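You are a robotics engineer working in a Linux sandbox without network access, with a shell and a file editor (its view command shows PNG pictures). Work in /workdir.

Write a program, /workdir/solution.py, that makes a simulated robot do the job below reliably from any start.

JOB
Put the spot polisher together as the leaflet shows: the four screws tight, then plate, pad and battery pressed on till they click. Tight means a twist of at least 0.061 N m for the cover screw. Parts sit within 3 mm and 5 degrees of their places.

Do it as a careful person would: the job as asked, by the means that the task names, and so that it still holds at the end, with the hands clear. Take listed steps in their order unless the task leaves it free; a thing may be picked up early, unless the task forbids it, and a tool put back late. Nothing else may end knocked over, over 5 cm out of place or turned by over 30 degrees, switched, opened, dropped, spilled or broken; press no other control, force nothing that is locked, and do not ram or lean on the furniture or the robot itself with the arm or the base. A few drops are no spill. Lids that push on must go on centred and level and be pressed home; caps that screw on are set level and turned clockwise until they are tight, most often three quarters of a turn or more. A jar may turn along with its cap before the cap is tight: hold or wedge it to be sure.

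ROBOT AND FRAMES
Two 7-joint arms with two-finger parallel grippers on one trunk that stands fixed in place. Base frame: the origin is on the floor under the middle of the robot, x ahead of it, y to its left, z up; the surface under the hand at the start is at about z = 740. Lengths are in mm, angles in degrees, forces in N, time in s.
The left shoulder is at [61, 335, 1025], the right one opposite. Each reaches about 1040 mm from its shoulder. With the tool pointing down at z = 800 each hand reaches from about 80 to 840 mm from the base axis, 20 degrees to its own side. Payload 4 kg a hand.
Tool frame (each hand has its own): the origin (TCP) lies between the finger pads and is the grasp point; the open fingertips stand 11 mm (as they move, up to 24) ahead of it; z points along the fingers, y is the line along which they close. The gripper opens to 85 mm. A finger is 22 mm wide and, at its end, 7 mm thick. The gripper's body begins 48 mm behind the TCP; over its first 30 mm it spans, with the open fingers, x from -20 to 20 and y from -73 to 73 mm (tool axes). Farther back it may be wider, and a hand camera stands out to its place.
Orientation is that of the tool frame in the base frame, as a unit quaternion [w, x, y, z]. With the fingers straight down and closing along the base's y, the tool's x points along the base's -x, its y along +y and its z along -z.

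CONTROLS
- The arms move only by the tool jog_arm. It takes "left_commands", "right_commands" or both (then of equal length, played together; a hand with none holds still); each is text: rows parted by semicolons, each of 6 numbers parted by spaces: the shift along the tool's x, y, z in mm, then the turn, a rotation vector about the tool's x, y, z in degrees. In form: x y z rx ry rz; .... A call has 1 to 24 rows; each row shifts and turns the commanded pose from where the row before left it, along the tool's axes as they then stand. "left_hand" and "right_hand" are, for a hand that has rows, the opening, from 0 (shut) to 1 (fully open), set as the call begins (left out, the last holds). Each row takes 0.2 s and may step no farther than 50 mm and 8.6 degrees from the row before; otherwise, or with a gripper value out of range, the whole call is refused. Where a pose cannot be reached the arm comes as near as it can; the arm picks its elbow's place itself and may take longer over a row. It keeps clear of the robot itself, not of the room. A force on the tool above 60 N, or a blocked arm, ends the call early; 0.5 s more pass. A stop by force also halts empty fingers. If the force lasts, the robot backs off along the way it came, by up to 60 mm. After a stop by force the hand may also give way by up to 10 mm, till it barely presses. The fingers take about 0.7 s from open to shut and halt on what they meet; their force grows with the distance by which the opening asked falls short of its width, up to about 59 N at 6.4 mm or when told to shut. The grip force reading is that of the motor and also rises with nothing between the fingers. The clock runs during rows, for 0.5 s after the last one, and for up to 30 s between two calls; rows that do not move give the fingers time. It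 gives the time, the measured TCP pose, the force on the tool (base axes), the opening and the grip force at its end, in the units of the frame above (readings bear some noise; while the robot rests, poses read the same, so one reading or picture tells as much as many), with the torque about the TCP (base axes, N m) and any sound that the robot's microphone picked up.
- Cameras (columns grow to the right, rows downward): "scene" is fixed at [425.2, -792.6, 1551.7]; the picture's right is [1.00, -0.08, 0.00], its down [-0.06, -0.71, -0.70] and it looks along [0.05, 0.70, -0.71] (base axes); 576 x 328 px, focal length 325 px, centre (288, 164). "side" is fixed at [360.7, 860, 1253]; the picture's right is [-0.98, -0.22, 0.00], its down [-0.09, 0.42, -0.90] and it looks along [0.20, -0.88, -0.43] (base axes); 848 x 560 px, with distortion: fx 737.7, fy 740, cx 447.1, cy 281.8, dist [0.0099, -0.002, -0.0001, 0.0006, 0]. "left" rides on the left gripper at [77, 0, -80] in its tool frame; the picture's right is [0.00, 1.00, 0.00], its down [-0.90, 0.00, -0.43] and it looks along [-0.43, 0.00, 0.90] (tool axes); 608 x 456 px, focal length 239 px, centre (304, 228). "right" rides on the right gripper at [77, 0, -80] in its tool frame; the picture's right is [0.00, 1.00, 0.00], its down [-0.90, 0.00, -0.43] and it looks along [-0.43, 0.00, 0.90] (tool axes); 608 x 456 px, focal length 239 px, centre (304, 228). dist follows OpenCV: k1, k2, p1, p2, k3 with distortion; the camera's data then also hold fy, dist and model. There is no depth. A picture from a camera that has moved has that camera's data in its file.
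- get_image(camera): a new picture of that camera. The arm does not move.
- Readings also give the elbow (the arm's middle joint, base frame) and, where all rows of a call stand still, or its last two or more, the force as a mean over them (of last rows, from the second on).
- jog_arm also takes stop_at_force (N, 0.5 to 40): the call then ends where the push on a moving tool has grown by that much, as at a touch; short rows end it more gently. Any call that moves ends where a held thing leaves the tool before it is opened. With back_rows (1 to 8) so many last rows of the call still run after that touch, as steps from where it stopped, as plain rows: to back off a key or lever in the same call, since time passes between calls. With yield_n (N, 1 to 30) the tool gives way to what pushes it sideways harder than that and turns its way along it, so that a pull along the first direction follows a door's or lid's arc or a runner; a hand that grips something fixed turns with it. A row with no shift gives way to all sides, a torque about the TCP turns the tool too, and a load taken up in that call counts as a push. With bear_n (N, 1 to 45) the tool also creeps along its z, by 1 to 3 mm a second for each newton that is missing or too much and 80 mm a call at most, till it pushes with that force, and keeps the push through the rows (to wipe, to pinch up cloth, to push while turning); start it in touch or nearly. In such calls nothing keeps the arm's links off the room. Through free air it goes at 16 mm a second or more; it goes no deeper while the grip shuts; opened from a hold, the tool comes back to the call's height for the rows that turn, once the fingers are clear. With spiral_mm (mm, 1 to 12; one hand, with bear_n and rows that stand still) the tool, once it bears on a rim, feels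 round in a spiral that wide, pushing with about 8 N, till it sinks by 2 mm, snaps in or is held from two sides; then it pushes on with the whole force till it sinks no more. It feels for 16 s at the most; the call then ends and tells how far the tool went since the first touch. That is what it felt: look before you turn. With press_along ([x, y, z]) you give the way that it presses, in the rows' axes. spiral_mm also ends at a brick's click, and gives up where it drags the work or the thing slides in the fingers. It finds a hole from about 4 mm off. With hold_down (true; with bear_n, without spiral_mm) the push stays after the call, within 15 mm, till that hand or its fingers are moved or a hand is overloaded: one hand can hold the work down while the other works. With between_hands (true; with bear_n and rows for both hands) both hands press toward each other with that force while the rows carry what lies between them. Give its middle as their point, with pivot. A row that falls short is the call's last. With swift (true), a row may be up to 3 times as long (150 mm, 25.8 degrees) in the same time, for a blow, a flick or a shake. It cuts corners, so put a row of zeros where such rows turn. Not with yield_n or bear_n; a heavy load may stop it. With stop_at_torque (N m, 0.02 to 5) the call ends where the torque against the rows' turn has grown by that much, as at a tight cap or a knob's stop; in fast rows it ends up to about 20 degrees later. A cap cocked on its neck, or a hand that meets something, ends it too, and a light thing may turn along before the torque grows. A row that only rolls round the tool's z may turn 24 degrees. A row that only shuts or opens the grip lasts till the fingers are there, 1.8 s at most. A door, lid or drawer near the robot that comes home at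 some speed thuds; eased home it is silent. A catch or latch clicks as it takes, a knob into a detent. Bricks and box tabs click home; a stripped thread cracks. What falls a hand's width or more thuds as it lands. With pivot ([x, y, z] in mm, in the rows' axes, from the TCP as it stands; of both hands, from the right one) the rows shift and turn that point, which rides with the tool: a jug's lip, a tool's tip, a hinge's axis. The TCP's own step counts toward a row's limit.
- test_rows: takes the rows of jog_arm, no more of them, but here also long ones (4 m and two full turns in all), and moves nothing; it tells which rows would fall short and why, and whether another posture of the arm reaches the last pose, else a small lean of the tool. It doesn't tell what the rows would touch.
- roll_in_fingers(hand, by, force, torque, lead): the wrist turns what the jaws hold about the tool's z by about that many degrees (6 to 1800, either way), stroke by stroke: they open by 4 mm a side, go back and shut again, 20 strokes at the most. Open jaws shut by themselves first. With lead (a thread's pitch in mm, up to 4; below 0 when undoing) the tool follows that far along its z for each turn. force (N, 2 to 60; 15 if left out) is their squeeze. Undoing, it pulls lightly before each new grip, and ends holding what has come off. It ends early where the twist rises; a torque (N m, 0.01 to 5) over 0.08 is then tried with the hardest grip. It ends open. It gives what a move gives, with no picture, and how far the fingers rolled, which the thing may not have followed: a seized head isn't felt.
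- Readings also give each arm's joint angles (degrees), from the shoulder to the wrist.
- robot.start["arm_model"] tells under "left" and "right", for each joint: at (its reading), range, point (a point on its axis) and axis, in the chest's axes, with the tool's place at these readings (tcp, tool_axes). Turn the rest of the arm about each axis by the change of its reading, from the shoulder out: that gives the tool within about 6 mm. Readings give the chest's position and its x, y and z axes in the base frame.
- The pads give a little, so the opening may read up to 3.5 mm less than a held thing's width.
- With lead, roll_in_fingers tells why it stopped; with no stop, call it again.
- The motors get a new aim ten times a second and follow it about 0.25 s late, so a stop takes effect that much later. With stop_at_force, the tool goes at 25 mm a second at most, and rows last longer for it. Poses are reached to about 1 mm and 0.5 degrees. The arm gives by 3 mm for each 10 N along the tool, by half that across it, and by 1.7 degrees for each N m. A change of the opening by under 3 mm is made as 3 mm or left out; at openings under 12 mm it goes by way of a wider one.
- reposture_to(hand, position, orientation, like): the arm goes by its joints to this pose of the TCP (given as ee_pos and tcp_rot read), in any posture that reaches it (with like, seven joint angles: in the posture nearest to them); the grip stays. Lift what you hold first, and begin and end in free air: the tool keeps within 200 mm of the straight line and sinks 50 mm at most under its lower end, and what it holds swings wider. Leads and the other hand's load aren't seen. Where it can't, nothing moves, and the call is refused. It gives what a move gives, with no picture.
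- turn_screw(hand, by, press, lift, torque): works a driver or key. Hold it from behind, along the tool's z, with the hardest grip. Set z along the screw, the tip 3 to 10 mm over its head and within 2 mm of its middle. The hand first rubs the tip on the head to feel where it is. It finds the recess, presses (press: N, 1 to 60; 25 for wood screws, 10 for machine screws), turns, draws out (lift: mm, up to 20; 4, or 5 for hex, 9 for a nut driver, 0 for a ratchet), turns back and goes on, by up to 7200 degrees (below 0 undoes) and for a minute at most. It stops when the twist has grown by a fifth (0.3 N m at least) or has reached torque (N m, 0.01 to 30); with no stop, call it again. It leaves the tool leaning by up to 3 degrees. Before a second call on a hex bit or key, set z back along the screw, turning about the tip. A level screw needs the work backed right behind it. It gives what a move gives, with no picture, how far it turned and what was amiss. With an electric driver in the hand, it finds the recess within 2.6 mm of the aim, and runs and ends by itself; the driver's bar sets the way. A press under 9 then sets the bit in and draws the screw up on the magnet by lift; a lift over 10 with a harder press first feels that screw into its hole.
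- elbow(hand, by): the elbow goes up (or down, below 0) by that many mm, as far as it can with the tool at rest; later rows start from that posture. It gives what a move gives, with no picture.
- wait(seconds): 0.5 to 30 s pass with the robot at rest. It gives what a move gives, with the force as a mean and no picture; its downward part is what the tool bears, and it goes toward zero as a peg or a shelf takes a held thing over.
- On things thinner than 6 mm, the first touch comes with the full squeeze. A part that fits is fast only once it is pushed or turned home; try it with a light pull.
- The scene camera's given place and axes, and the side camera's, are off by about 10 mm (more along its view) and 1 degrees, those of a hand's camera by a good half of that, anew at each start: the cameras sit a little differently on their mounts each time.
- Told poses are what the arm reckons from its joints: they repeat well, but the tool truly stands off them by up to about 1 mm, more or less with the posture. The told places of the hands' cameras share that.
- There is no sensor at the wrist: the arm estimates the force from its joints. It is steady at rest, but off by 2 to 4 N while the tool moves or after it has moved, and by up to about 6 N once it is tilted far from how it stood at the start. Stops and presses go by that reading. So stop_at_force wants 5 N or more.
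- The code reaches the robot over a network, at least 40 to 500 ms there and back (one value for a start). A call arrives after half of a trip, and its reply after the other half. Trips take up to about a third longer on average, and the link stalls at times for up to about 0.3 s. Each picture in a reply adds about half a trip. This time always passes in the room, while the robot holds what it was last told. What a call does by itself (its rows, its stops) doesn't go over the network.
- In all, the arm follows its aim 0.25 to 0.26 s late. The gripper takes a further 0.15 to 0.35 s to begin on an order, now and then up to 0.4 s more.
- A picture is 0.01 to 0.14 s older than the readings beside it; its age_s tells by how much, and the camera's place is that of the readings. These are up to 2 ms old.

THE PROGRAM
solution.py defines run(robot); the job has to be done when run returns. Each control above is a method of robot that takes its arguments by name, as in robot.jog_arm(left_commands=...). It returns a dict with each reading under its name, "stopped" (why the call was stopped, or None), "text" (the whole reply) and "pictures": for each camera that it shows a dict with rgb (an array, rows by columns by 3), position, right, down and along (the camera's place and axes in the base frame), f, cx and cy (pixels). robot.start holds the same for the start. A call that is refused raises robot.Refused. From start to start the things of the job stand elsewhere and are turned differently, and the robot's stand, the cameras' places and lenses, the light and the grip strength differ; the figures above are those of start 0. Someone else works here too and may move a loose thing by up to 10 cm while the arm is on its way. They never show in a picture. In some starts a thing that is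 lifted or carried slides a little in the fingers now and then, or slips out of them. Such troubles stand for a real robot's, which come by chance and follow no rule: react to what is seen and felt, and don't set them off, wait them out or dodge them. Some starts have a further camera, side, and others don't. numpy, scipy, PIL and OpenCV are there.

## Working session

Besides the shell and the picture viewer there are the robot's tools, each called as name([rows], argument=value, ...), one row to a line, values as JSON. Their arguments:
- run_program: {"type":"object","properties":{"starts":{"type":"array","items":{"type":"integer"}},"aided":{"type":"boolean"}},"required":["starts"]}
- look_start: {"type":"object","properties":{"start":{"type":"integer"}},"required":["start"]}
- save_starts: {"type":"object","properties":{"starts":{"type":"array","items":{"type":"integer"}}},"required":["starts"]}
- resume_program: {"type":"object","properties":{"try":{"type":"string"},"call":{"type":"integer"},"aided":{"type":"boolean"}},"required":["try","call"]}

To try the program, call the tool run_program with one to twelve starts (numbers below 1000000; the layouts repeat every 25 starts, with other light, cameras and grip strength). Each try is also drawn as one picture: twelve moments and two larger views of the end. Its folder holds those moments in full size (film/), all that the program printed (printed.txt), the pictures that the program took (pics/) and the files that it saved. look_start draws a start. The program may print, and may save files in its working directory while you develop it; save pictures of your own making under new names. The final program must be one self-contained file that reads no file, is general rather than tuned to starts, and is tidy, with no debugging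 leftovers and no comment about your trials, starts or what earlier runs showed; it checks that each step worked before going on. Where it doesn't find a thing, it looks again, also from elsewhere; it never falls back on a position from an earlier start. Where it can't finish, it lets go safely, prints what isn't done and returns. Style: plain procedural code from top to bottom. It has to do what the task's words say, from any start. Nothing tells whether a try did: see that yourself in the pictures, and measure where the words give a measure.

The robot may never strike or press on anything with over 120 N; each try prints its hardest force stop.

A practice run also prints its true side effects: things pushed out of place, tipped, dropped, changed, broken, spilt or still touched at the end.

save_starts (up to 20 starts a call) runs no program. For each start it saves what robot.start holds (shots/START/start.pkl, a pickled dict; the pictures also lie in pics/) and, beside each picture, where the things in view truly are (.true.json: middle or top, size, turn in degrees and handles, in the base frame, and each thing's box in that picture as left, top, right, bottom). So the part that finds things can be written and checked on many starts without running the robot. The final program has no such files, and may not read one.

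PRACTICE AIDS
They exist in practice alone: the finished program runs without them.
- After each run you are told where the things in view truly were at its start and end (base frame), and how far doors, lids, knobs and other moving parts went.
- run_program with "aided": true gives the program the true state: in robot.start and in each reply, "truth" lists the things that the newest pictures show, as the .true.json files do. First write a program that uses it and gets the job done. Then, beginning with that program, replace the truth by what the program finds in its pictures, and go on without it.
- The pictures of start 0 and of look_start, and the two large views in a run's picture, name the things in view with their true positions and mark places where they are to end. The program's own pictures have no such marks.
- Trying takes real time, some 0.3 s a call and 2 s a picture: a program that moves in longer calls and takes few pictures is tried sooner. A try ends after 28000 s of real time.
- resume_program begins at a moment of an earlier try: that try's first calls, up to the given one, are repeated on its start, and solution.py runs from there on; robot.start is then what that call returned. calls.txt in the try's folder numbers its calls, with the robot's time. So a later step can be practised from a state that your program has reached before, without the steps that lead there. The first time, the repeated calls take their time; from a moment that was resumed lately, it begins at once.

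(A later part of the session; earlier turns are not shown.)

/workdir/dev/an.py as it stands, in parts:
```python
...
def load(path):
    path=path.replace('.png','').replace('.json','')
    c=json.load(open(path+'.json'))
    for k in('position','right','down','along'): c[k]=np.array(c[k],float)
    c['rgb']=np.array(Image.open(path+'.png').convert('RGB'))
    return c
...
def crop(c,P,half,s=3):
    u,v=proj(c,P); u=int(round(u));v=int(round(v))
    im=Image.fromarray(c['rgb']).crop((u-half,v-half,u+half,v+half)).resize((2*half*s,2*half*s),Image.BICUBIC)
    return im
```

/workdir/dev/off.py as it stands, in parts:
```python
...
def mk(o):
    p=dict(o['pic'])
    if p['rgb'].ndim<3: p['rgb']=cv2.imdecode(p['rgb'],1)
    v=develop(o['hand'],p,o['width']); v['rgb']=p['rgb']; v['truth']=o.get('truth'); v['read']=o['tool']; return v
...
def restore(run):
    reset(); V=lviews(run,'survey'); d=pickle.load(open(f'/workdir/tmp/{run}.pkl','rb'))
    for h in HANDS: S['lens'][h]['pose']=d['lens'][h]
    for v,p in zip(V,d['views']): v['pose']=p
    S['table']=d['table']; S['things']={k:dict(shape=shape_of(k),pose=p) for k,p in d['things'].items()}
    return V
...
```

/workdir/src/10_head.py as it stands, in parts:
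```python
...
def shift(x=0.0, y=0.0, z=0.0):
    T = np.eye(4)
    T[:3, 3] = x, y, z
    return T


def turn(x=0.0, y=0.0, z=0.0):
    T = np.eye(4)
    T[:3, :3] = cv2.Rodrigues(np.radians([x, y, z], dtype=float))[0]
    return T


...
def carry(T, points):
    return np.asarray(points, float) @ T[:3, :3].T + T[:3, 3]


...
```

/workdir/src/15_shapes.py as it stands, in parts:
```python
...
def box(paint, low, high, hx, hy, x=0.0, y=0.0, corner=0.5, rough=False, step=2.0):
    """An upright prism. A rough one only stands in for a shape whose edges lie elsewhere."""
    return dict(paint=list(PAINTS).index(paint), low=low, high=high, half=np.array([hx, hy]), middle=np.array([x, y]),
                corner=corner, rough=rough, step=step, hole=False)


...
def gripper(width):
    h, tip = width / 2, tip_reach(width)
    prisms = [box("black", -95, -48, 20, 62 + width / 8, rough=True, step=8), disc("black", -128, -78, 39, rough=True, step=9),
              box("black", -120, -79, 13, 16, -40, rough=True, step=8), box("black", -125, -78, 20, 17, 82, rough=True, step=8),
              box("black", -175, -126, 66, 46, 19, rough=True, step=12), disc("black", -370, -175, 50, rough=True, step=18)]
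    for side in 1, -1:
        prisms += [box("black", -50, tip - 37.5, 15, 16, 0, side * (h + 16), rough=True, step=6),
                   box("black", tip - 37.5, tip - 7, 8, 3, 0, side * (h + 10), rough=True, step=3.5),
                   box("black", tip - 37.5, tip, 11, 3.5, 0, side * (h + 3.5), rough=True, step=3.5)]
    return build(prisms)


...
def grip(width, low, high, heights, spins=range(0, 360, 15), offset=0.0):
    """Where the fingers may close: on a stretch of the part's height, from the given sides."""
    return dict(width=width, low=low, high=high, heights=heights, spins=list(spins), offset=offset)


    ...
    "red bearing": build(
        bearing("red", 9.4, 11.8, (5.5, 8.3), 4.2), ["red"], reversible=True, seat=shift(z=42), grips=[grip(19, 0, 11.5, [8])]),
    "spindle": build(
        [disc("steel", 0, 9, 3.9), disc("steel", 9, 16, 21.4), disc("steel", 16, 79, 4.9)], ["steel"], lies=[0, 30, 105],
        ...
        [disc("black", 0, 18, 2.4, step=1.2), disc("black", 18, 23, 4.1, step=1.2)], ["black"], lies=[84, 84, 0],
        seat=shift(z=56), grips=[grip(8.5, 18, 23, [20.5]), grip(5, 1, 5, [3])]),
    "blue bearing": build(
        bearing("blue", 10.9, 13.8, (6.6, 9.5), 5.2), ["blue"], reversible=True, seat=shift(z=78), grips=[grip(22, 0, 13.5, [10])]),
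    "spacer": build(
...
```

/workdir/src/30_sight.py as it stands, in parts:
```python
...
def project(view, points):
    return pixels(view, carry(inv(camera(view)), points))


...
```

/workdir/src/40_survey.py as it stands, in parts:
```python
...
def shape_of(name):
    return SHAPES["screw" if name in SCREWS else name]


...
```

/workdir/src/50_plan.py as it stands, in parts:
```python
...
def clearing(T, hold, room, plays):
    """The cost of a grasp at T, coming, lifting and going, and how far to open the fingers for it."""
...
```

```bash
cd /workdir; cat src/40_survey.py src/45_ways.py src/50_plan.py
```

```text
# ---------------------------------------------------------------- finding things

TABLE = np.array([660.0, 0.0]), np.array([340.0, 580.0])
FIXTURES = "body", "key stand", "block", "leaflet"
SCREWS = "screw 1", "screw 2", "screw 3", "screw 4"
EASIEST_FIRST = ("pad", "shroud", "battery", "plate", "counterweight", "cover", "blue bearing", "red bearing", "spindle",
                 "spacer", *SCREWS)
GOOD, FAIR = 0.55, 0.4


def shape_of(name):
    return SHAPES["screw" if name in SCREWS else name]


def tilt(thing):
    return angle_between(thing["pose"][:3, 2], UP)


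def all_but(*names):
    return [thing for name, thing in S["things"].items() if name not in names]


def about_middle(thing, T):
    """The thing's pose after a turn T, given in base axes, about its middle."""
    return shift(*middle(thing)) @ T @ shift(*-middle(thing)) @ thing["pose"]


def settle(views, thing, others, spread=2.0):
    """Fits a thing finely. One that stands upright on the table is held to that."""
    sights = [(view, thing) for view in views]
    adjust(sights, [(thing, spread * np.array([1, 1, 1, 2, 2, 2]))], others, (3, 2, 2, 1.5))
    if thing["shape"].get("reversible") and tilt(thing) > 90:
        thing["pose"] = thing["pose"] @ shift(z=thing["shape"]["size"][2]) @ turn(x=180)
    if tilt(thing) < 4 and thing["pose"][2, 3] < S["table"] + 2.5:
        thing["pose"] = about_middle(thing, swing(thing["pose"][:3, 2], UP))
        thing["pose"][2, 3] = S["table"]
        adjust(sights, [(thing, [1, 1, 0.3, 0, 0, 2])], others, (2, 1.5, 1.5))
    for view in views:
        backdrop(view, others)
    thing["merit"] = merit(views, thing["shape"], thing["pose"])
    return thing


def find(name, views, region, tumbled):
    """The likeliest place of a thing in a region, as far as the views show; None if nothing looks like it."""
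    shape, others = shape_of(name), all_but(name)
    found = [settle(views, dict(shape=shape, pose=pose), others) for pose in search(views, shape, others, tumbled, region)]
    return max(found, key=lambda thing: thing["merit"], default=None)


def calibrate(views):
    """Finds how the cameras really sit, from the fingers and the polisher's body, and with that the fixed things."""
    pads = []
    for hand in HANDS:
        own = [view for view in views if view["hand"] == hand]
        ideal = fingers(np.eye(4), own[0]["width"])
        still = [dict(view, pose=MOUNT, gripper=ideal, depth=np.full(view["code"].shape, 1e4), fresh=np.ones(view["code"].shape))
                 for view in own]
        best = np.zeros(3)
        for slack in 5, 2.5, 1.2:
            offsets = best + S["rng"].normal(size=(1000, 3)) * slack * (1.3, 1.3, 3)
            poses = np.array([MOUNT @ shift(*-offset) @ inv(MOUNT) @ ideal["pose"] for offset in offsets])
            best = offsets[np.argmax(glance(still, ideal["shape"], poses, slack))]
        S["lens"][hand]["pose"] = shift(*best)
        pads += [(view, ideal) for view in still]
    lenses = [(S["lens"][hand], [4, 4, 4, 1, 1, 1]) for hand in HANDS]
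    adjust(pads, [(lens, [3, 3, 3, 0, 0, 1]) for lens, _ in lenses])
    for name in FIXTURES:
        found = [dict(shape=SHAPES[name], pose=pose) for _ in range(2)
                 for pose in search(views, SHAPES[name], all_but(), False, (TABLE[0], TABLE[1] + 150))]
        for thing in found:
            adjust([(view, thing) for view in views], [(thing, [9, 9, 3, 0.5, 0.5, 3])], all_but(), (9, 6, 4, 3, 2, 2))
            thing["merit"] = glance(views, thing["shape"], thing["pose"][None], 2)[0]
        if not found:
            raise Trouble("the %s is not to be seen" % name)
        S["things"][name] = max(found, key=lambda thing: thing["merit"])
        if name != "leaflet":
            S["things"][name]["pose"] = shift(*S["things"][name]["pose"][:3, 3]) @ turn(z=heading(S["things"][name]["pose"][:3, 0]))
            adjust(pads + [(view, thing) for view in views for thing in all_but()],
                   lenses + [(thing, [5, 5, 5, 0, 0, 3]) for thing in all_but()] + [(view, [0.3] * 3 + [0.03] * 3) for view in views],
                   all_but(), (7, 5, 3, 2, 1.5, 1.5))
            S["table"] = S["things"]["body"]["pose"][2, 3]


def take_stock(views, names):
    """Finds loose parts anywhere on the table: first lying as they mostly do, then in any attitude."""
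    doubtful = {}
    for name in names:
        S["things"].pop(name, None)
    for tumbled in False, True:
        for name in names:
            if name not in S["things"] or S["things"][name]["merit"] < GOOD and tumbled:
                found = [t for t in (find(name, views, TABLE, tumbled), doubtful.get(name)) if t]
                doubtful[name] = max(found, key=lambda thing: thing["merit"], default=None)
                if found and doubtful[name]["merit"] > (FAIR if tumbled else GOOD):
                    S["things"][name] = doubtful[name]


# ---------------------------------------------------------------- getting about

def roof(things, margin):
    """The relief of the things, widened on all sides by a margin."""
    size = 2 * int(margin / 2) + 1
    return cv2.dilate(relief(things), cv2.getStructuringElement(cv2.MORPH_ELLIPSE, (size, size)))


def rise_needed(T, points, ceiling):
    points = carry(T, points)
    return max(0.0, (ceiling[cells(points)] + 12 - points[:, 2]).max())


def within_reach(hand, T):
    """The pose, drawn in toward the shoulder if the arm would be overstretched."""
    span = T[:3, 3] - 309.5 * T[:3, 2] - S["shoulder"][hand]
    spare = np.sqrt(729 ** 2 - span[2] ** 2) - norm(span[:2])
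    return shift(*unit(span[:2]) * min(spare, 0)) @ T


def travel(hand, target, width=None):
    """Takes the hand, and what it holds, to a pose: straight up, over what lies between, and straight down."""
    other = HANDS[hand == "left"]
    if other in S["busy"] and target is not PARKING[hand]:
        travel(other, PARKING[other])
        S["busy"].remove(other)
    S["busy"].add(hand)
    held = S["held"] if S["held"] and S["held"]["hand"] == hand else None
    points = [gripper(round(w))["skin"] for w in (opening(hand), width) if w is not None]
    if held:
        points.append(carry(inv(held["hold"]), shape_of(held["name"])["skin"]))
    ceiling, points = roof(all_but(held and held["name"]), 22), np.vstack(points)
    poses = [S["aim"][hand], *way(hand, S["aim"][hand], target, 40, hand_roll(hand))]
    own = np.array([T[2, 3] for T in poses])
    needs = np.array([rise_needed(T, points, ceiling) for T in poses])
    heights = np.pad(np.where(needs > 0, own + needs, 0), 1)
    heights = np.maximum(own, np.max([heights[:-2], heights[1:-1], heights[2:]], axis=0))
    heights = np.minimum(np.maximum.accumulate(heights), np.maximum.accumulate(heights[::-1])[::-1])
    stops = [within_reach(hand, shift(z=z - T[2, 3]) @ T) for T, z in zip(poses, heights)] + [target]
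    if width is not None and needs[0] > 0:
        arrive(hand, move(hand, stops[:1]))
    arrive(hand, move(hand, stops, 48, width, rests=2))
    resync(hand, where(hand))


def arrive(hand, reply):
    """Checks that a move ended where it should, and that what the hand held is still there."""
    held = S["held"]
    if held and held["hand"] == hand:
        S["things"][held["name"]]["pose"] = where(hand) @ inv(held["hold"])
        if opening(hand) < held["width"] - 3 or "left the tool" in (reply["stopped"] or ""):
            S["held"] = None
            raise Trouble("the %s slipped out" % held["name"])
    if reply["stopped"]:
        raise Trouble("the %s arm was stopped: %s" % (hand, reply["stopped"]))


PARKING = {hand: tool_pose((380, 500 * SIDE[hand], 1000), 20 * SIDE[hand]) for hand in HANDS}
STATIONS = [(480, 400, 0, 0), (690, 400, 0, 22), (720, 200, 0, 25), (680, 10, 0, 25), (500, 30, -50, 0), (470, 200, 0, 0)]


def look(hand):
    view = develop(hand, S["robot"].get_image(camera=hand)["pictures"][hand], opening(hand))
    resync(hand, view["tool"])
    return view


def survey(height, aside=0):
    """Views of the whole table from both hands."""
    views = []
    for hand in HANDS:
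        for x, y, yaw, lean in STATIONS:
            travel(hand, tool_pose((x - aside, SIDE[hand] * (y + aside), height), SIDE[hand] * yaw, lean), 85)
            views.append(look(hand))
    return views


def align(views, extra=()):
    """Shifts a hand's reckoning, and its views, so that they agree with the fixed things that they show."""
    hand, others, fixed = views[0]["hand"], [*all_but(S["held"] and S["held"]["name"]), *extra], FIXTURES[:3]
    trials = [dict(view) for view in views]
    adjust([(view, S["things"][name]) for view in trials for name in fixed], [(view, [1, 1, 0.7, 0, 0, 0]) for view in trials],
           others, (4, 2, 1.5, 1.5))
    change = np.mean([trial["pose"][:3, 3] - view["pose"][:3, 3] for trial, view in zip(trials, views)], axis=0)
    S["offset"][hand] = S["offset"][hand] + change
    S["aim"][hand] = shift(*change) @ S["aim"][hand]
    for view in views:
        view["pose"] = shift(*change) @ view["pose"]
        view["tool"] = view["gripper"]["pose"] = shift(*change) @ view["tool"]


def viewpoint(hand, point, bearing, others, ceiling):
    """A handy pose from which the camera sees the point, from the side that the bearing names if it can."""
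    choices = []
    for slant, distance, yaw, lean in itertools.product((36, 22, 8), (150, 190, 240), range(-120, 121, 30), (0, 15, 30, 45)):
        T = tool_pose((0, 0, 0), yaw, lean)
        eye = point + distance * (turn(z=bearing) @ turn(y=slant))[:3, 2]
        T[:3, 3] = eye - carry(T, MOUNT[:3, 3])
        x, y, z = carry(inv(T @ MOUNT), point)
        if abs(x) < 0.8 * z and -0.6 * z < y < 0.1 * z:
            choices.append((strain(hand, T) + (36 - slant) / 12 + distance / 50 + apart(T, S["aim"][hand])[1] / 60, T, eye))
    for cost, T, eye in sorted(choices, key=lambda choice: choice[0]):
        if np.isfinite(cost) and not rise_needed(T, gripper(85)["skin"], ceiling) and not hidden(point[None], eye, others)[0]:
            return T


def nearer_hand(point):
    if len(S["busy"]) == 1 and norm((point - S["shoulder"][min(S["busy"])])[:2]) < 640:
        return min(S["busy"])
    return HANDS[int(point[1] < 0)]


def look_around(point, but=None, count=3, hand=None):
    """Close views of a point from different sides."""
    hand, views, ceiling = hand or nearer_hand(point), [], roof(all_but(), 22)
    start = heading((S["aim"][hand] @ MOUNT)[:3, 3] - point)
    for k in range(count):
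        T = viewpoint(hand, point, start + 120 * k, all_but(but), ceiling)
        if T is not None:
            travel(hand, T, 85)
            views.append(look(hand))
    if views:
        align(views)
    return views


def recognise(name, views, known):
    """The part as close views show it, near where it was known to be or else farther off; None if it isn't there."""
    place, best = middle(known)[:2], settle(views, dict(known), all_but(name))
    for reach, tumbled in (15, False), (25, True), (200, False), (200, True):
        if reach < 100 or best["merit"] < GOOD:
            found = find(name, views, (place, np.full(2, reach)), tumbled)
            if found and found["merit"] > best["merit"] + (0.05 if tumbled else 0.01):
                best = found
    return best if best["merit"] > FAIR else None


def nooks():
    """Places beside and within the fixed things that are hard to see from afar."""
    return [carry(S["things"][name]["pose"], spot) for name, spot in (
        ("block", (0, -35, 24)), ("block", (-60, 20, 5)), ("body", (70, -200, 5)), ("body", (70, -30, 5)), ("body", (0, 0, 130)),
        ("body", (-70, -30, 5)), ("body", (-70, -220, 5)))]


def locate(name):
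    """Brings a part's pose up to date from close by. One that isn't where it was is looked for everywhere."""
    hunts = [lambda: survey(950, 0), *(functools.partial(look_around, spot) for spot in nooks()), lambda: survey(920, 50)]
    if name not in S["things"]:
        hunts.insert(0, hunts.pop(1))
    for hunt in *hunts, None:
        for _ in range(3):
            known = S["things"].get(name)
            views = look_around(middle(known) + 3 * UP, name) if known else []
            found = recognise(name, views, known) if views else None
            S["things"].pop(name, None)
            if found:
                S["things"][name] = found
                if norm(middle(found) - middle(known)) < 20:
                    return
        if hunt:
            take_stock(hunt(), [name])
    raise Lost("the %s is nowhere to be seen" % name)


# ---------------------------------------------------------------- choosing a grasp

BACK_OFF = 35.0
STEEPEST = 61.0


def seat(name):
    """Where a part comes to rest on the polisher, before it is pressed home or screwed in."""
    place = SCREW_PLACES[SCREWS.index(name)] if name in SCREWS else (0, 0)
    return S["things"]["body"]["pose"] @ shift(*place, shape_of(name).get("click", 0)) @ shape_of(name)["seat"]


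def holds(shape):
    """The ways to hold a shape, apart from the side they come from: each with its tool pose in the shape's frame."""
    if "holds" not in shape:
        shape["holds"] = []
        for line in shape["grips"]:
            width = shape.get("soft", line["width"])
            points, tip = gripper(round(line["width"] + 3))["skin"] + (0, 0, 1), tip_reach(width)
            points = points[points[:, 2] > -60]
            for height, pitch, side, depth in itertools.product(line["heights"], range(-180, 180, 10), (0, -5, 5, -8.5, 8.5),
                                                                (1, 2.5, 4, 6, 9, 14)):
                T = shift(0, line["offset"], height) @ DOWN @ turn(y=pitch) @ shift(side, 0, depth - tip)
                stretch = carry(inv(T), lift(np.zeros((60, 2)), 0) + np.linspace(line["low"], line["high"], 60)[:, None] * UP)
                touch = np.mean((np.abs(stretch[:, 0]) < 10.2) & (stretch[:, 2] < tip - 0.8) & (stretch[:, 2] > tip - 36))
                touch *= line["high"] - line["low"]
                if touch > 2.4 and solid_gap(shape["prisms"], carry(turn(z=line["spins"][0]) @ T, points)).min() > 0.7:
                    lever = norm(carry(inv(T), shape["middle"])[[0, 2]] - (0, tip - 8))
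                    cost = 6 / min(touch, 14) + abs(side) / 15 + min(abs(pitch), 90) / 60 + lever / 60 + (line["width"] < 6)
                    shape["holds"].append(dict(line=line, pitch=pitch, pose=T, cost=cost, width=width))
    return shape["holds"]


def crowding(poses, width, room):
    """The cost of having the gripper at these poses: it grows near things, and is infinite where they collide."""
    others, ceiling = room
    points = np.vstack([carry(T, gripper(round(width))["skin"]) for T in poses])
    low = points[:, 2].min() - S["table"]
    points = points[points[:, 2] < ceiling[cells(points)] + 6]
    nearest = min((gap(thing, points).min() for thing in others), default=6) if len(points) and low > 0.4 else 6
    return np.inf if low <= 0.4 or nearest < 0.6 else 0.4 / min(low, 3) + 3 / min(nearest, 6) - 0.5


def retreat(T):
    """The way by which the open hand comes to a grasp and leaves it."""
    back = T @ shift(z=-BACK_OFF)
    return [T, T @ shift(z=-BACK_OFF / 4), T @ shift(z=-BACK_OFF / 2), back, shift(z=25) @ back, shift(z=60) @ back]


def clearing(T, hold, room, plays):
    """The cost of a grasp at T, coming, lifting and going, and how far to open the fingers for it."""
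    cost = crowding([shift(z=z) @ T for z in (0, 8, 20, 45)], hold["width"], room)
    if not np.isfinite(cost):
        return cost, None
    widths = [min(85, max(13, hold["line"]["width"] + play)) for play in plays]
    more, width = min((crowding(retreat(T), w, room) + 4 / (w - hold["line"]["width"]), w) for w in widths)
    return cost + more, width


def effort(hand, T, rise):
    lean = angle_between(T[:3, 2], -UP)
    if lean > STEEPEST or not np.isfinite(strain(hand, shift(z=rise) @ T)):
        return np.inf
    return strain(hand, T) + (lean / 60) ** 2


def cheapest(hand, hold, choices, room):
    """Of some (cost, tool pose) choices for letting go, the best once reach and room are counted in."""
    best = dict(cost=np.inf)
    for cost, T in sorted(((cost + effort(hand, T, 50), T) for cost, T in choices), key=lambda choice: choice[0]):
        if cost + 0.3 < best["cost"]:
            more, width = clearing(T, hold, room, (12, 6))
            if cost + more < best["cost"]:
                best = dict(cost=cost + more, target=T, release=width)
    return best


def seatings(name, hold):
    """The tool poses that bring a part held in this way to its seat."""
    turns = min(shape_of(name)["turns"], 12)
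    return [(0.0, seat(name) @ turn(z=360 * k / turns) @ hold) for k in range(turns)]


def free_spot(name):
    """A clear place on the table that both hands reach."""
    clear = 2 * cv2.distanceTransform(np.uint8(relief(all_but(name)) < S["table"] + 2), cv2.DIST_L2, 5)
    spots = np.array(list(itertools.product(range(420, 521, 10), range(-200, 201, 10))), float)
    return spots[np.argmax(np.minimum(clear[cells(spots)], 90) - 0.15 * norm(spots - (450, 0)))]


def stagings(name, hold, spot):
    """Tool poses that set a part down at the spot, costed by how ill it then lies for the next grasp."""
    shape = shape_of(name)
    leans = sorted(range(-60, 61, 10), key=lambda lean: abs(
        angle_between((tool_pose((0, 0, 0), 0, lean) @ inv(hold))[:3, 2], UP) - shape["lies"][0]))
    poses = np.array([tool_pose((0, 0, 0), yaw, lean) @ inv(hold) for lean in leans[:4] for yaw in range(0, 360, 45)])
    poses[:, :2, 3] = spot - poses[:, :2, :3] @ shape["middle"]
    poses = rest(shape, poses, np.full((500, 700), S["table"] + 0.5))
    return [(5 + abs(angle_between(P[:3, 2], UP) - shape["lies"][0]) / 10 + 2 * P[0, 2], P @ hold) for P in poses]


def plan(name, shunned=()):
    """The best way to take a part to its seat, or failing that to a place where it can be taken better."""
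    thing, shape = S["things"][name], shape_of(name)
    room, spot, picks = (all_but(name), roof(all_but(name), 8)), free_spot(name), []
    if shape["turns"] > 4 and tilt(thing) > 8:
        thing["pose"] = thing["pose"] @ turn(z=heading(thing["pose"][2]))
    for hold in holds(shape):
        poses = thing["pose"] @ np.array([SPINS[spin] for spin in hold["line"]["spins"]]) @ hold["pose"]
        usable = (poses[:, 2, 2] < -np.cos(np.radians(STEEPEST))) & (np.abs(poses[:, 2, 1]) < 0.66)
        picks += [(hold["cost"] + 4 * T[2, 1] ** 2, hold, spin, T) for spin, T, ok in zip(hold["line"]["spins"], poses, usable) if ok]
    best, ends = dict(cost=np.inf), {}
    for first, hold, spin, T in sorted(picks, key=lambda pick: pick[0]):
        if first + 1.2 > best["cost"]:
            break
        if carry(T, gripper(round(hold["width"]))["skin"][::3])[:, 2].min() < S["table"]:
            continue
        cleared = None
        for hand in HANDS:
            cost = first + effort(hand, T, 50) + sum(2 for h, pose in shunned if h == hand and apart(pose, T)[1] < 25)
            if cost + 1.2 > best["cost"] or not np.isfinite(cost):
                continue
            more, width = cleared = cleared or clearing(T, hold, room, (20, 12, 6))
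            key = hand, id(hold), spin * (shape["turns"] < 5)
            if cost + more + 0.6 < best["cost"]:
                held = SPINS[spin] @ hold["pose"]
                if key not in ends:
                    ends[key] = dict(cheapest(hand, hold, seatings(name, held), room), final=True)
                    if ends[key]["cost"] > 5 and cost + more + 5 < best["cost"]:
                        staged = dict(cheapest(hand, hold, stagings(name, held, spot), room), final=False)
                        ends[key] = min(ends[key], staged, key=lambda end: end["cost"])
                if cost + more + ends[key]["cost"] < best["cost"]:
                    best = dict(ends[key], cost=cost + more + ends[key]["cost"], name=name, hand=hand, hold=held, opening=width,
                                width=hold["width"], pinch=hold["line"])
    if not np.isfinite(best["cost"]):
        raise Trouble("there is no way to grasp the %s" % name)
    return best


SPINS = {spin: turn(z=spin) for spin in range(-360, 360, 15)}
```

```bash
cd /workdir; cat dev/off.py; cat dev/tplan.py; cat dev/build.py; ls dev runs tmp | head -120
```

```text
import sys,glob,pickle,time,os
sys.path.insert(0,'/workdir/dev')
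from PIL import Image, ImageDraw
for _p in sorted(glob.glob('/workdir/src/*.py')): exec(compile(open(_p).read(),_p,'exec'))
from an import montage
np.set_printoptions(precision=2,suppress=True,linewidth=170)
NAMES={'small red bearing':'red bearing','spindle gear':'spindle','gear cover':'cover','cover screw':'screw','large blue bearing':'blue bearing','spindle spacer':'spacer','brass counterweight':'counterweight','head shroud':'shroud','backing plate':'plate','spot pad':'pad','slim battery pack':'battery'}
def reset():
    S.clear(); M=shift(77,0,-80); M[:3,:3]=np.array([[0,1,0],[-0.9026,0,-0.4305],[-0.4305,0,0.9026]]).T
    S.update(offset={h:np.zeros(3) for h in HANDS},clicked=False,bias={h:np.zeros(3) for h in HANDS},lens={h:dict(pose=np.eye(4)) for h in HANDS},things={},table=740.,rng=np.random.default_rng(0),shoulder={h:np.array([61,335.*SIDE[h],1025]) for h in HANDS})
def mk(o):
    p=dict(o['pic'])
    if p['rgb'].ndim<3: p['rgb']=cv2.imdecode(p['rgb'],1)
    v=develop(o['hand'],p,o['width']); v['rgb']=p['rgb']; v['truth']=o.get('truth'); v['read']=o['tool']; return v
def lviews(run,name):
    O=pickle.load(open(f'/workdir/runs/{run}/{name}.pkl','rb'))
    if name=='survey':
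        for o in O[:2]: S['bias'][o['hand']]=(told_pose(o['pic'])@inv(MOUNT))[:3,3]-o['tool'][:3,3]
    return [mk(o) for o in O]
def truth(start):
    out={}
    for f in glob.glob(f'/workdir/shots/{start%25}/pics/*.true.json'):
        import json
        j=json.load(open(f))
        for t in (j if isinstance(j,list) else j.get('things',j)): out[(t['name'],tuple(t['centre']))]=t
    return list(out.values())
def overlay(v,things,s=3,crop=None,pad=10,others=(),size=450):
    U=[project(v,carry(t['pose'],seen_edges(v,t,[o for o in others if o is not t])[:,:3])) for t in things]
    u=np.vstack(U)
    if len(u)==0: return Image.new('RGB',(10,10))
    if crop is None: lo=np.floor(u.min(0)-pad).astype(int);hi=np.ceil(u.max(0)+pad).astype(int)
    else: lo,hi=np.array(crop[:2]),np.array(crop[2:])
    s=min(s,size/max(hi-lo))
    im=Image.fromarray(v['rgb']).crop((*lo,*hi));im=im.resize((int(im.width*s),int(im.height*s)),Image.BICUBIC);d=ImageDraw.Draw(im)
    for a,b in (u-lo+.5)*s: d.point((a,b),fill=(255,0,0)); d.point((a+1,b),fill=(0,255,0)); d.point((a,b+1),fill=(0,255,255))
    return im

RUNS=['008_start%d'%k for k in (0,1,4,5,6,7,9,14,17,18,20,22)]
def truths(V):
    out={}
    for v in V:
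        for t in v['truth'] or []: out[(t['name'],)+tuple(np.round(np.array(t['centre'])/ (1 if t['name']=='cover screw' else 1e4)))]=t
    return list(out.values())
def true_fixture(T):
    H=np.array([t['centre'] for t in T if t['name']=='tee hex key'][0])+[-25,435,0]; H[2]=740
    return {k:dict(shape=SHAPES[k],pose=shift(*H+d)) for k,d in (('body',[0,0,0]),('key stand',[0,-390,0]),('block',[130,-350,0]))}
def mid(t): return carry(t['pose'],t['shape']['middle'])
def tilt(t): return angle_between(t['pose'][:3,2],UP)
def restore(run):
    reset(); V=lviews(run,'survey'); d=pickle.load(open(f'/workdir/tmp/{run}.pkl','rb'))
    for h in HANDS: S['lens'][h]['pose']=d['lens'][h]
    for v,p in zip(V,d['views']): v['pose']=p
    S['table']=d['table']; S['things']={k:dict(shape=shape_of(k),pose=p) for k,p in d['things'].items()}
    return V
def best_views(V,x,n=2):
    sc=[len(seen_edges(v,x,[t for t in S['things'].values() if t is not x]))/norm(camera(v)[:3,3]-mid(x))**2 for v in V]
    return [V[i] for i in np.argsort(sc)[::-1][:n]]
import os; os.environ['OMP_NUM_THREADS']=os.environ['OPENBLAS_NUM_THREADS']='1'
exec(open('/workdir/dev/off.py').read())
from multiprocessing import Pool
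ORDER=['red bearing','spindle','cover',*SCREWS,'blue bearing','spacer','counterweight','shroud','plate','pad','battery']
def desc(p,x):
    G=p['hold']; T=x['pose']@G; c=carry(inv(G),[0,0,(p['pinch']['low']+p['pinch']['high'])/2])
    return '%s%s w%.0f pitch%.0f lean%.0f x%.0f d%.0f o%.0f/%.0f c%.1f'%(p['hand'][0],'' if p['final'] else ' STAGE',p['width'],np.degrees(np.arctan2(G[2,0],-G[2,2])),angle_between(T[:3,2],-UP),c[0],tip_reach(p['width'])-c[2],p['opening'],p['release'],p['cost'])
def one(run):
    reset(); d=pickle.load(open(f'/workdir/tmp/{run}.pkl','rb')); S['table']=d['table']; S['things']={k:dict(shape=shape_of(k),pose=p) for k,p in d['things'].items()}
    o=run
    for k in ORDER:
        if k not in S['things']: continue
        for i in range(3):
            t=time.time(); x=S['things'][k]
            try: p=plan(k)
            except Trouble as e: o+='\n  %s: %s'%(k,e); break
            if V or not p['final'] or p['cost']>6 or time.time()-t>6: o+='\n  %s %s t%.0f: %s %.0fs'%(k,mid(x).round(),tilt(x),desc(p,x),time.time()-t)
            if p['final']: break
            x['pose']=p['target']@inv(p['hold'])
        x['pose']=seat(k)@shift(z=-5*(k in SCREWS))
    return o
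V=len(sys.argv)==2
if __name__=='__main__':
    for k in ORDER: holds(shape_of(k))
    runs=[r if '_' in r else '008_start'+r for r in sys.argv[1:]] or RUNS
    with Pool(2) as p:
        for o in p.imap(one,runs): print(o,flush=True)
import sys,glob
parts=sorted(glob.glob('/workdir/src/*.py'))+['/workdir/'+a for a in sys.argv[1:]]
open('/workdir/solution.py','w').write(''.join(open(p).read() for p in parts))
dev:
an.py
base.py
build.py
dims.py
exp1.py
exp2.py
exp3.py
exp4.py
exp5.py
exp_survey.py
meas.py
mo.py
off.py
tplan.py
tsurvey.py
xh.py

runs:
002_start1
004_start0
005_start0
006_start0
006_start15
006_start5
006_start6
007_start25
008_start0
008_start1
008_start14
008_start17
008_start18
008_start20
008_start22
008_start4
008_start5
008_start6
008_start7
008_start9
009_start0
010_start0
011_start0
011_start25
011_start50
011_start75
012_start75
013_start75
014_start75
015_start0
015_start25
015_start50
015_start75

tmp:
008_start0.pkl
008_start1.pkl
008_start14.pkl
008_start17.pkl
008_start18.pkl
008_start20.pkl
008_start22.pkl
008_start4.pkl
008_start5.pkl
008_start6.pkl
008_start7.pkl
008_start9.pkl
a.png
b.png
c.png
cal0.py
cal0L.npy
fit.pkl
leaf.png
m0.png
m1.png
m1.py
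m2.png
m2.py
m3.png
m4.png
m5.png
t1.py
t2.py
t3.py
t4.py
t5.py
t6.py
v1.py
v2.py
v3.py
v4.py
v5.py
v6.py
v7.py
v8.py
x0.pkl
```

```bash
cd /workdir; cat dev/xh.py; cat dev/exp4.py
```

```text
import pickle, os
from PIL import Image
np.set_printoptions(precision=1,suppress=True,linewidth=170)
START=int(os.getcwd().split('start')[-1]) if 'start' in os.getcwd() else -1
def log(*a): print(*a,file=open('log.txt','a'))
def setup(robot):
    S.update(robot=robot,reading=dict(robot.start),shoulder={h:np.array([61,335.*SIDE[h],1025]) for h in HANDS})
    S['aim']={h:where(h) for h in HANDS}; S['n']=0; S['T']={}
    if robot.start.get('truth'): take_truth(robot.start['truth'])
def take_truth(tr):
    for t in tr:
        if t['name']!='cover screw': S['T'][t['name']]=t
    S['screws']=[t for t in tr if t['name']=='cover screw']
def snap(tag,cam,show=()):
    r=S['robot'].get_image(camera=cam); p=r['pictures'][cam]; S['n']+=1
    Image.fromarray(p['rgb']).save('x%02d_%s.png'%(S['n'],tag))
    if cam in HANDS: pickle.dump(dict(hand=cam,pic=p,tool=where(cam),width=opening(cam),truth=r.get('truth')),open('x%02d_%s.pkl'%(S['n'],tag),'wb'))
    if r.get('truth'):
        take_truth(r['truth'])
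        for t in r['truth']:
            if any(s in t['name'] for s in show): log('   truth',t['name'],t['centre'],'yaw',t['yaw'],'tilt',t['tilt'],t['foot_top_z'])
def tipz(width):
    s=np.sin(np.radians(-5.9))+width/2/57.15
    return 11+57.15*(np.sqrt(1-s*s)-np.cos(np.radians(39.9)))
def rep(tag,h,r):
    extra={k:v for k,v in r.items() if not k.startswith(HANDS) and k not in('text','pictures','truth','clock','stopped','chest position','chest axes')}
    log(tag,'t=%.0f'%r['clock'],where(h)[:3,3],'F',r[h+'_force'],'M',r[h+'_wrist_torque'],'w',opening(h),'g',r[h+'_grip_force'],(r['stopped'] or '')[:60],extra or '')
def at(T,dz=0,z=None):
    T=T.copy(); T[2,3]=(T[2,3] if z is None else z)+dz; return T
def go(h,*Ts,width=None,stride=45,**o):
    poses,last,roll=[],S['aim'][h],hand_roll(h)
    for T in Ts:
        poses+=way(h,last,T,stride,roll); last,roll=T,None
    r=jog(h,poses,width,**o)
    if r['stopped'] and 'stop_at_force' not in o: rep('  STOP',h,r)
    return r
def grip(h,w,n=4):
    return jog(h,[S['aim'][h]]*n,w)
def bear(h,n,rows=3,**o):
    return jog(h,[S['aim'][h]]*rows,None,bear_n=n,**o)
def park(h):
    go(h,at(S['aim'][h],z=max(980,S['aim'][h][2,3])),tool_pose((400,450*SIDE[h],1000),0))

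def part(name,h,w,tip,yaw,lean,ztip,force,P,pyaw=None,off=(0,0),rel=8,hi=940,squeeze=0,pics=False):
    T=S['T']; c=np.array(T[name]['centre'])+[*off,0]
    pyaw=yaw if pyaw is None else pyaw
    G=tool_pose((c[0],c[1],tip),yaw,lean)@shift(z=-tipz(w))
    go(h,at(S['aim'][h],z=max(hi,S['aim'][h][2,3])),at(G,z=hi),at(G,30),width=min(85,w+20)); resync(h); go(h,G,stride=15)
    r=grip(h,squeeze,1); rep(name+' grasp',h,r)
    go(h,at(G,20),stride=10)
    Q=tool_pose((P[0],P[1],ztip),pyaw,lean)@shift(z=-tipz(w))
    r=go(h,at(G,z=hi),at(Q,z=hi),at(Q,65 if ztip<850 else 35))
    if pics: snap(name.split()[-1]+'_over',h,[name])
    r=go(h,at(Q,-3),stop_at_force=8,stride=10); rep('  touch',h,r)
    if force>10:
        for f in (15,30,45):
            r=bear(h,f,8); rep('  bear %d'%f,h,r)
        S['aim'][h]=where(h)
        if pics: snap(name.split()[-1]+'_pressed',h,[name])
        for k in range(8):
            r=jog(h,[at(S['aim'][h],4)]*2)
            if r[h+'_force'][2]<8: break
        rep('  eased',h,r)
    if pics: snap(name.split()[-1]+'_in',h,[name])
    r=grip(h,min(85,w+rel))
    go(h,at(S['aim'][h],z=hi)); resync(h); snap(name.split()[-1]+'_done',h,[name])
def run(robot):
    setup(robot); h='left'
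    hole=np.array([553,13,0.])
    def pose(phi,tip): return tool_pose((hole[0],hole[1],tip+24.1),45+phi)@shift(x=-6.)
    go(h,at(S['aim'][h],z=920),at(pose(0,0),z=920),at(pose(0,0),z=870),width=14); resync(h)
    A=60; tip=809
    go(h,pose(0,tip),stride=15); snap('ready',h)
    go(h,pose(A,tip))
    for k in range(30):
        r=jog(h,[S['aim'][h]]+[pose(A-2*A*t,tip) for t in np.arange(1,7)/6],0,swift=True); rep('turn %d'%k,h,r)
        if k%5==0 or k>18: snap('t',h,['screw'])
        if r['stopped']: grip(h,13); go(h,pose(-A,tip))
        r=jog(h,[S['aim'][h]]+[pose(-A+2*A*t,tip) for t in np.arange(1,7)/6],13,swift=True)
        if k>18 or r['stopped']: rep('   back',h,r)
    snap('end',h,['screw'])
```

View /workdir/start0/pics/000_scene.png

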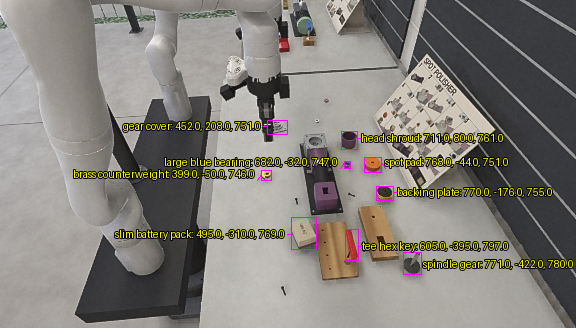

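View /workdir/start0/pics/000_side.png

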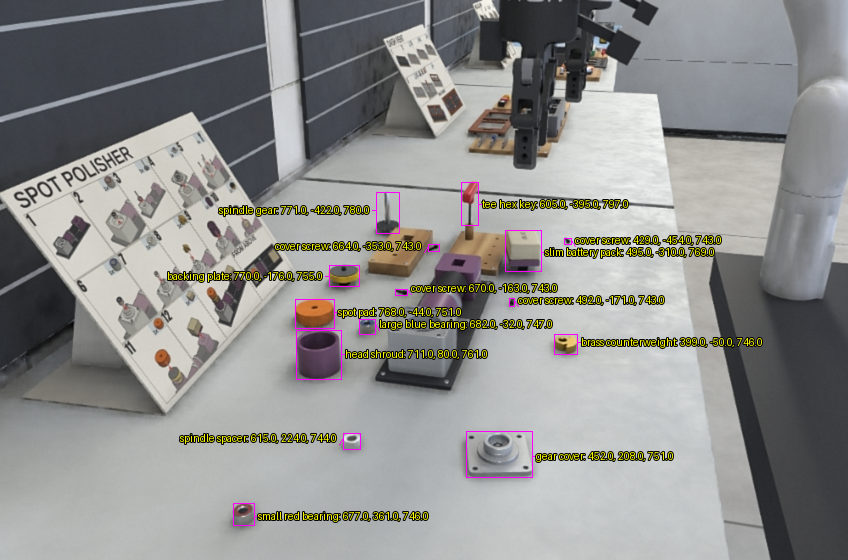

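```bash
cd /workdir; ls runs/009_start0 runs/011_start0 | head -100; cat > tmp/g1.py <<'E'
exec(open('/workdir/dev/off.py').read())
V=restore('008_start0')
import glob
fs=sorted(glob.glob('runs/009_start0/x*.pkl'))
o=pickle.load(open(fs[0],'rb')); print(fs[0],o['width'])
v=mk(o)
im=Image.fromarray(v['rgb']).crop((154,200,454,456)).resize((1200,1024),Image.BICUBIC); d=ImageDraw.Draw(im)
g=gripper(round(o['width']))
for k,p in enumerate(g['prisms'][6:]):
    c=np.array([[x,y,z] for x in (p['middle'][0]-p['half'][0],p['middle'][0]+p['half'][0]) for y in (p['middle'][1]-p['half'][1],p['middle'][1]+p['half'][1]) for z in (p['low'],p['high'])])
    u=(project(v,carry(v['tool'],c))+.5-(154,200))*4
    if k<3:
      for i in range(8):
        for j in range(i):
            if bin(i^j).count('1')==1: d.line((*u[i],*u[j]),fill=['red','lime','cyan'][k%3])
im.save('tmp/a.png')
E
python3 tmp/g1.py
```

```text
runs/009_start0:
calls.txt
film
film.png
log.txt
pics
printed.txt
solution.py
x01_bearing_over.pkl
x01_bearing_over.png
x02_bearing_in.pkl
x02_bearing_in.png
x03_bearing_done.pkl
x03_bearing_done.png
x04_gear_over.pkl
x04_gear_over.png
x05_gear_in.pkl
x05_gear_in.png
x06_gear_done.pkl
x06_gear_done.png
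x07_cover_over.pkl
x07_cover_over.png
x08_cover_in.pkl
x08_cover_in.png
x09_cover_done.pkl
x09_cover_done.png
x10_bearing_over.pkl
x10_bearing_over.png
x11_bearing_in.pkl
x11_bearing_in.png
x12_bearing_done.pkl
x12_bearing_done.png
x13_spacer_over.pkl
x13_spacer_over.png
x14_spacer_in.pkl
x14_spacer_in.png
x15_spacer_done.pkl
x15_spacer_done.png
x16_counterweight_over.pkl
x16_counterweight_over.png
x17_counterweight_in.pkl
x17_counterweight_in.png
x18_counterweight_done.pkl
x18_counterweight_done.png
x19_shroud_over.pkl
x19_shroud_over.png
x20_shroud_in.pkl
x20_shroud_in.png
x21_shroud_done.pkl
x21_shroud_done.png
x22_plate_over.pkl
x22_plate_over.png
x23_plate_in.pkl
x23_plate_in.png
x24_plate_done.pkl
x24_plate_done.png
x25_pad_over.pkl
x25_pad_over.png
x26_pad_in.pkl
x26_pad_in.png
x27_pad_done.pkl
x27_pad_done.png
x28_pack_over.pkl
x28_pack_over.png
x29_pack_in.pkl
x29_pack_in.png
x30_pack_done.pkl
x30_pack_done.png

runs/011_start0:
calls.txt
film
film.png
log.txt
pics
printed.txt
solution.py
x01_bearing_done.pkl
x01_bearing_done.png
x02_gear_done.pkl
x02_gear_done.png
x03_cover_done.pkl
x03_cover_done.png
x04_pre.pkl
x04_pre.png
x05_lifted.pkl
x05_lifted.png
x06_over.pkl
x06_over.png
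x07_side.png
x08_in.pkl
x08_in.png
x09_rel.pkl
x09_rel.png
x10_above.pkl
x10_above.png
x11_ready.pkl
x11_ready.png
x12_rolled.pkl
x12_rolled.png
runs/009_start0/x01_bearing_over.pkl 18.8
```

View /workdir/tmp/a.png

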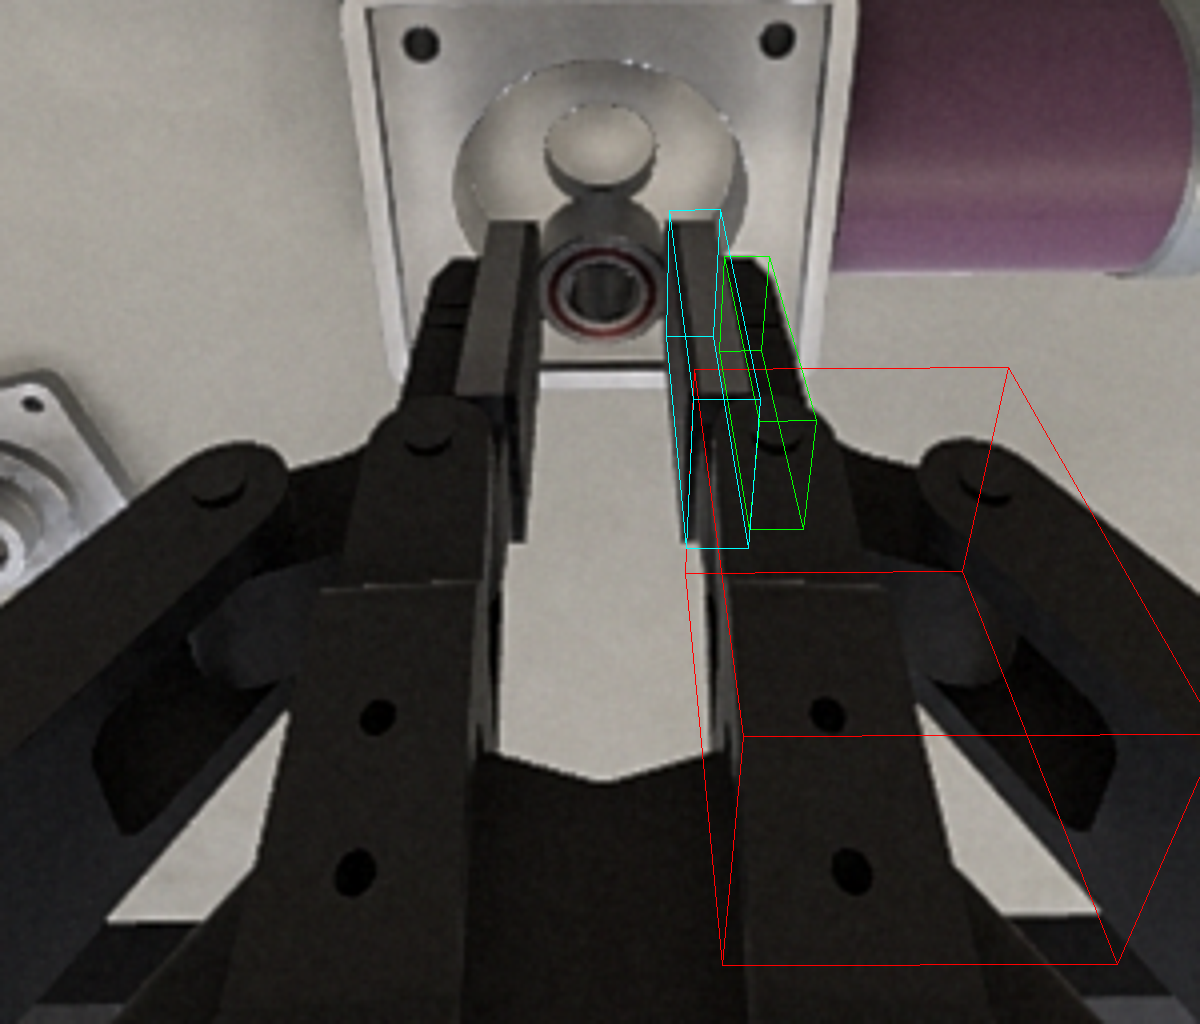

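```bash
cd /workdir; python3 - <<'E'
import re
p='src/15_shapes.py'; s=open(p).read()
s=s.replace('''                   box("black", tip - 37.5, tip - 7, 8, 3, 0, side * (h + 10), rough=True, step=3.5),
                   box("black", tip - 37.5, tip, 11, 3.5, 0, side * (h + 3.5), rough=True, step=3.5)]''','''                   box("black", tip - 37.5, tip - 14, 8, 3, 0, side * (h + 10), rough=True, step=3.5),
                   box("black", tip - 14, tip - 7, 6, 1.5, 0, side * (h + 8.5), rough=True, step=3.5),
                   box("black", tip - 37.5, tip - 1.5, 11, 3.5, 0, side * (h + 3.5), rough=True, step=3.5),
                   box("black", tip - 1.5, tip, 9.5, 3.5, 0, side * (h + 3.5), rough=True, step=3.5)]''')
s=s.replace('''reversible=True, seat=shift(z=42), grips=[grip(19, 0, 11.5, [8])]),''','''reversible=True,
        seat=shift(z=42), drop=2, grips=[grip(19, 0, 11.5, [7.5])]),''')
s=s.replace('''seat=shift(z=56), grips''','''seat=shift(z=56), drop=4, grips''')
s=s.replace('''reversible=True, seat=shift(z=78), grips=[grip(22, 0, 13.5, [10])]),''','''reversible=True,
        seat=shift(z=78), drop=1.5, grips=[grip(22, 0, 13.5, [8.5])]),''')
open(p,'w').write(s)
p='src/50_plan.py'; s=open(p).read()
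s=s.replace('cost = 6 / min(touch, 14)','cost = 9 / min(touch, 14)')
s=s.replace('0.4 / min(low, 3) + 3 / min(nearest, 6) - 0.5','0.3 / min(low, 3) + 1.5 / min(nearest, 6) - 0.35')
s=s.replace('clearing(T, hold, room, (12, 6))','clearing(T, hold, room, (12, 6))')
s=s.replace('''    return [(0.0, seat(name) @ turn(z=360 * k / turns) @ hold) for k in range(turns)]''','''    return [(0.0, seat(name) @ shift(z=shape_of(name).get("drop", 0)) @ turn(z=360 * k / turns) @ hold) for k in range(turns)]''')
open(p,'w').write(s)
E
time python3 dev/tplan.py 0
```

```text
008_start0
  red bearing [678. 361. 746.] t0: l w19 pitch0 lean0 x0 d-1 o39/25 c5.1 16s
  spindle [ 771. -422.  780.] t0: r w10 pitch-10 lean10 x-0 d16 o30/22 c2.0 0s
  cover [452. 208. 751.] t0: l w31 pitch0 lean0 x0 d4 o51/43 c2.3 0s
  screw 1 [ 491. -171.  744.] t82: r STAGE w8 pitch80 lean2 x0 d2 o28/20 c8.0 2s
  screw 1 [430.  50. 745.] t80: r STAGE w8 pitch-70 lean10 x0 d2 o28/20 c7.4 3s
  screw 1 [430.  50. 745.] t80: r STAGE w8 pitch-70 lean10 x0 d2 o28/20 c7.4 3s
  screw 2 [ 670. -163.  744.] t82: r STAGE w8 pitch80 lean2 x0 d2 o28/20 c8.6 1s
  screw 2 [430.  50. 745.] t80: r w8 pitch-60 lean20 x0 d2 o28/20 c6.9 2s
  screw 3 [ 428. -454.  744.] t81: l w8 pitch-50 lean31 x-5 d2 o28/20 c7.4 1s
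  screw 4: there is no way to grasp the screw 4
  blue bearing [682. -32. 747.] t0: r w22 pitch0 lean0 x0 d-1 o42/34 c3.1 6s
  spacer [615. 224. 745.] t0: l w18 pitch0 lean0 x0 d2 o38/30 c2.6 0s
  counterweight [399. -50. 746.] t0: l w31 pitch0 lean0 x0 d4 o51/43 c2.0 0s
  shroud [711.  80. 761.] t0: l w56 pitch0 lean0 x0 d7 o76/68 c1.5 0s
  plate [ 770. -176.  756.] t0: r w50 pitch10 lean10 x-0 d9 o70/62 c1.8 0s
  pad [767. -44. 751.] t0: r w35 pitch10 lean10 x-0 d6 o76/68 c2.1 0s
  battery [ 494. -310.  770.] t0: r w66 pitch0 lean0 x0 d8 o85/78 c1.3 0s
real	0m41.991s
user	0m40.854s
sys	0m0.164s
```

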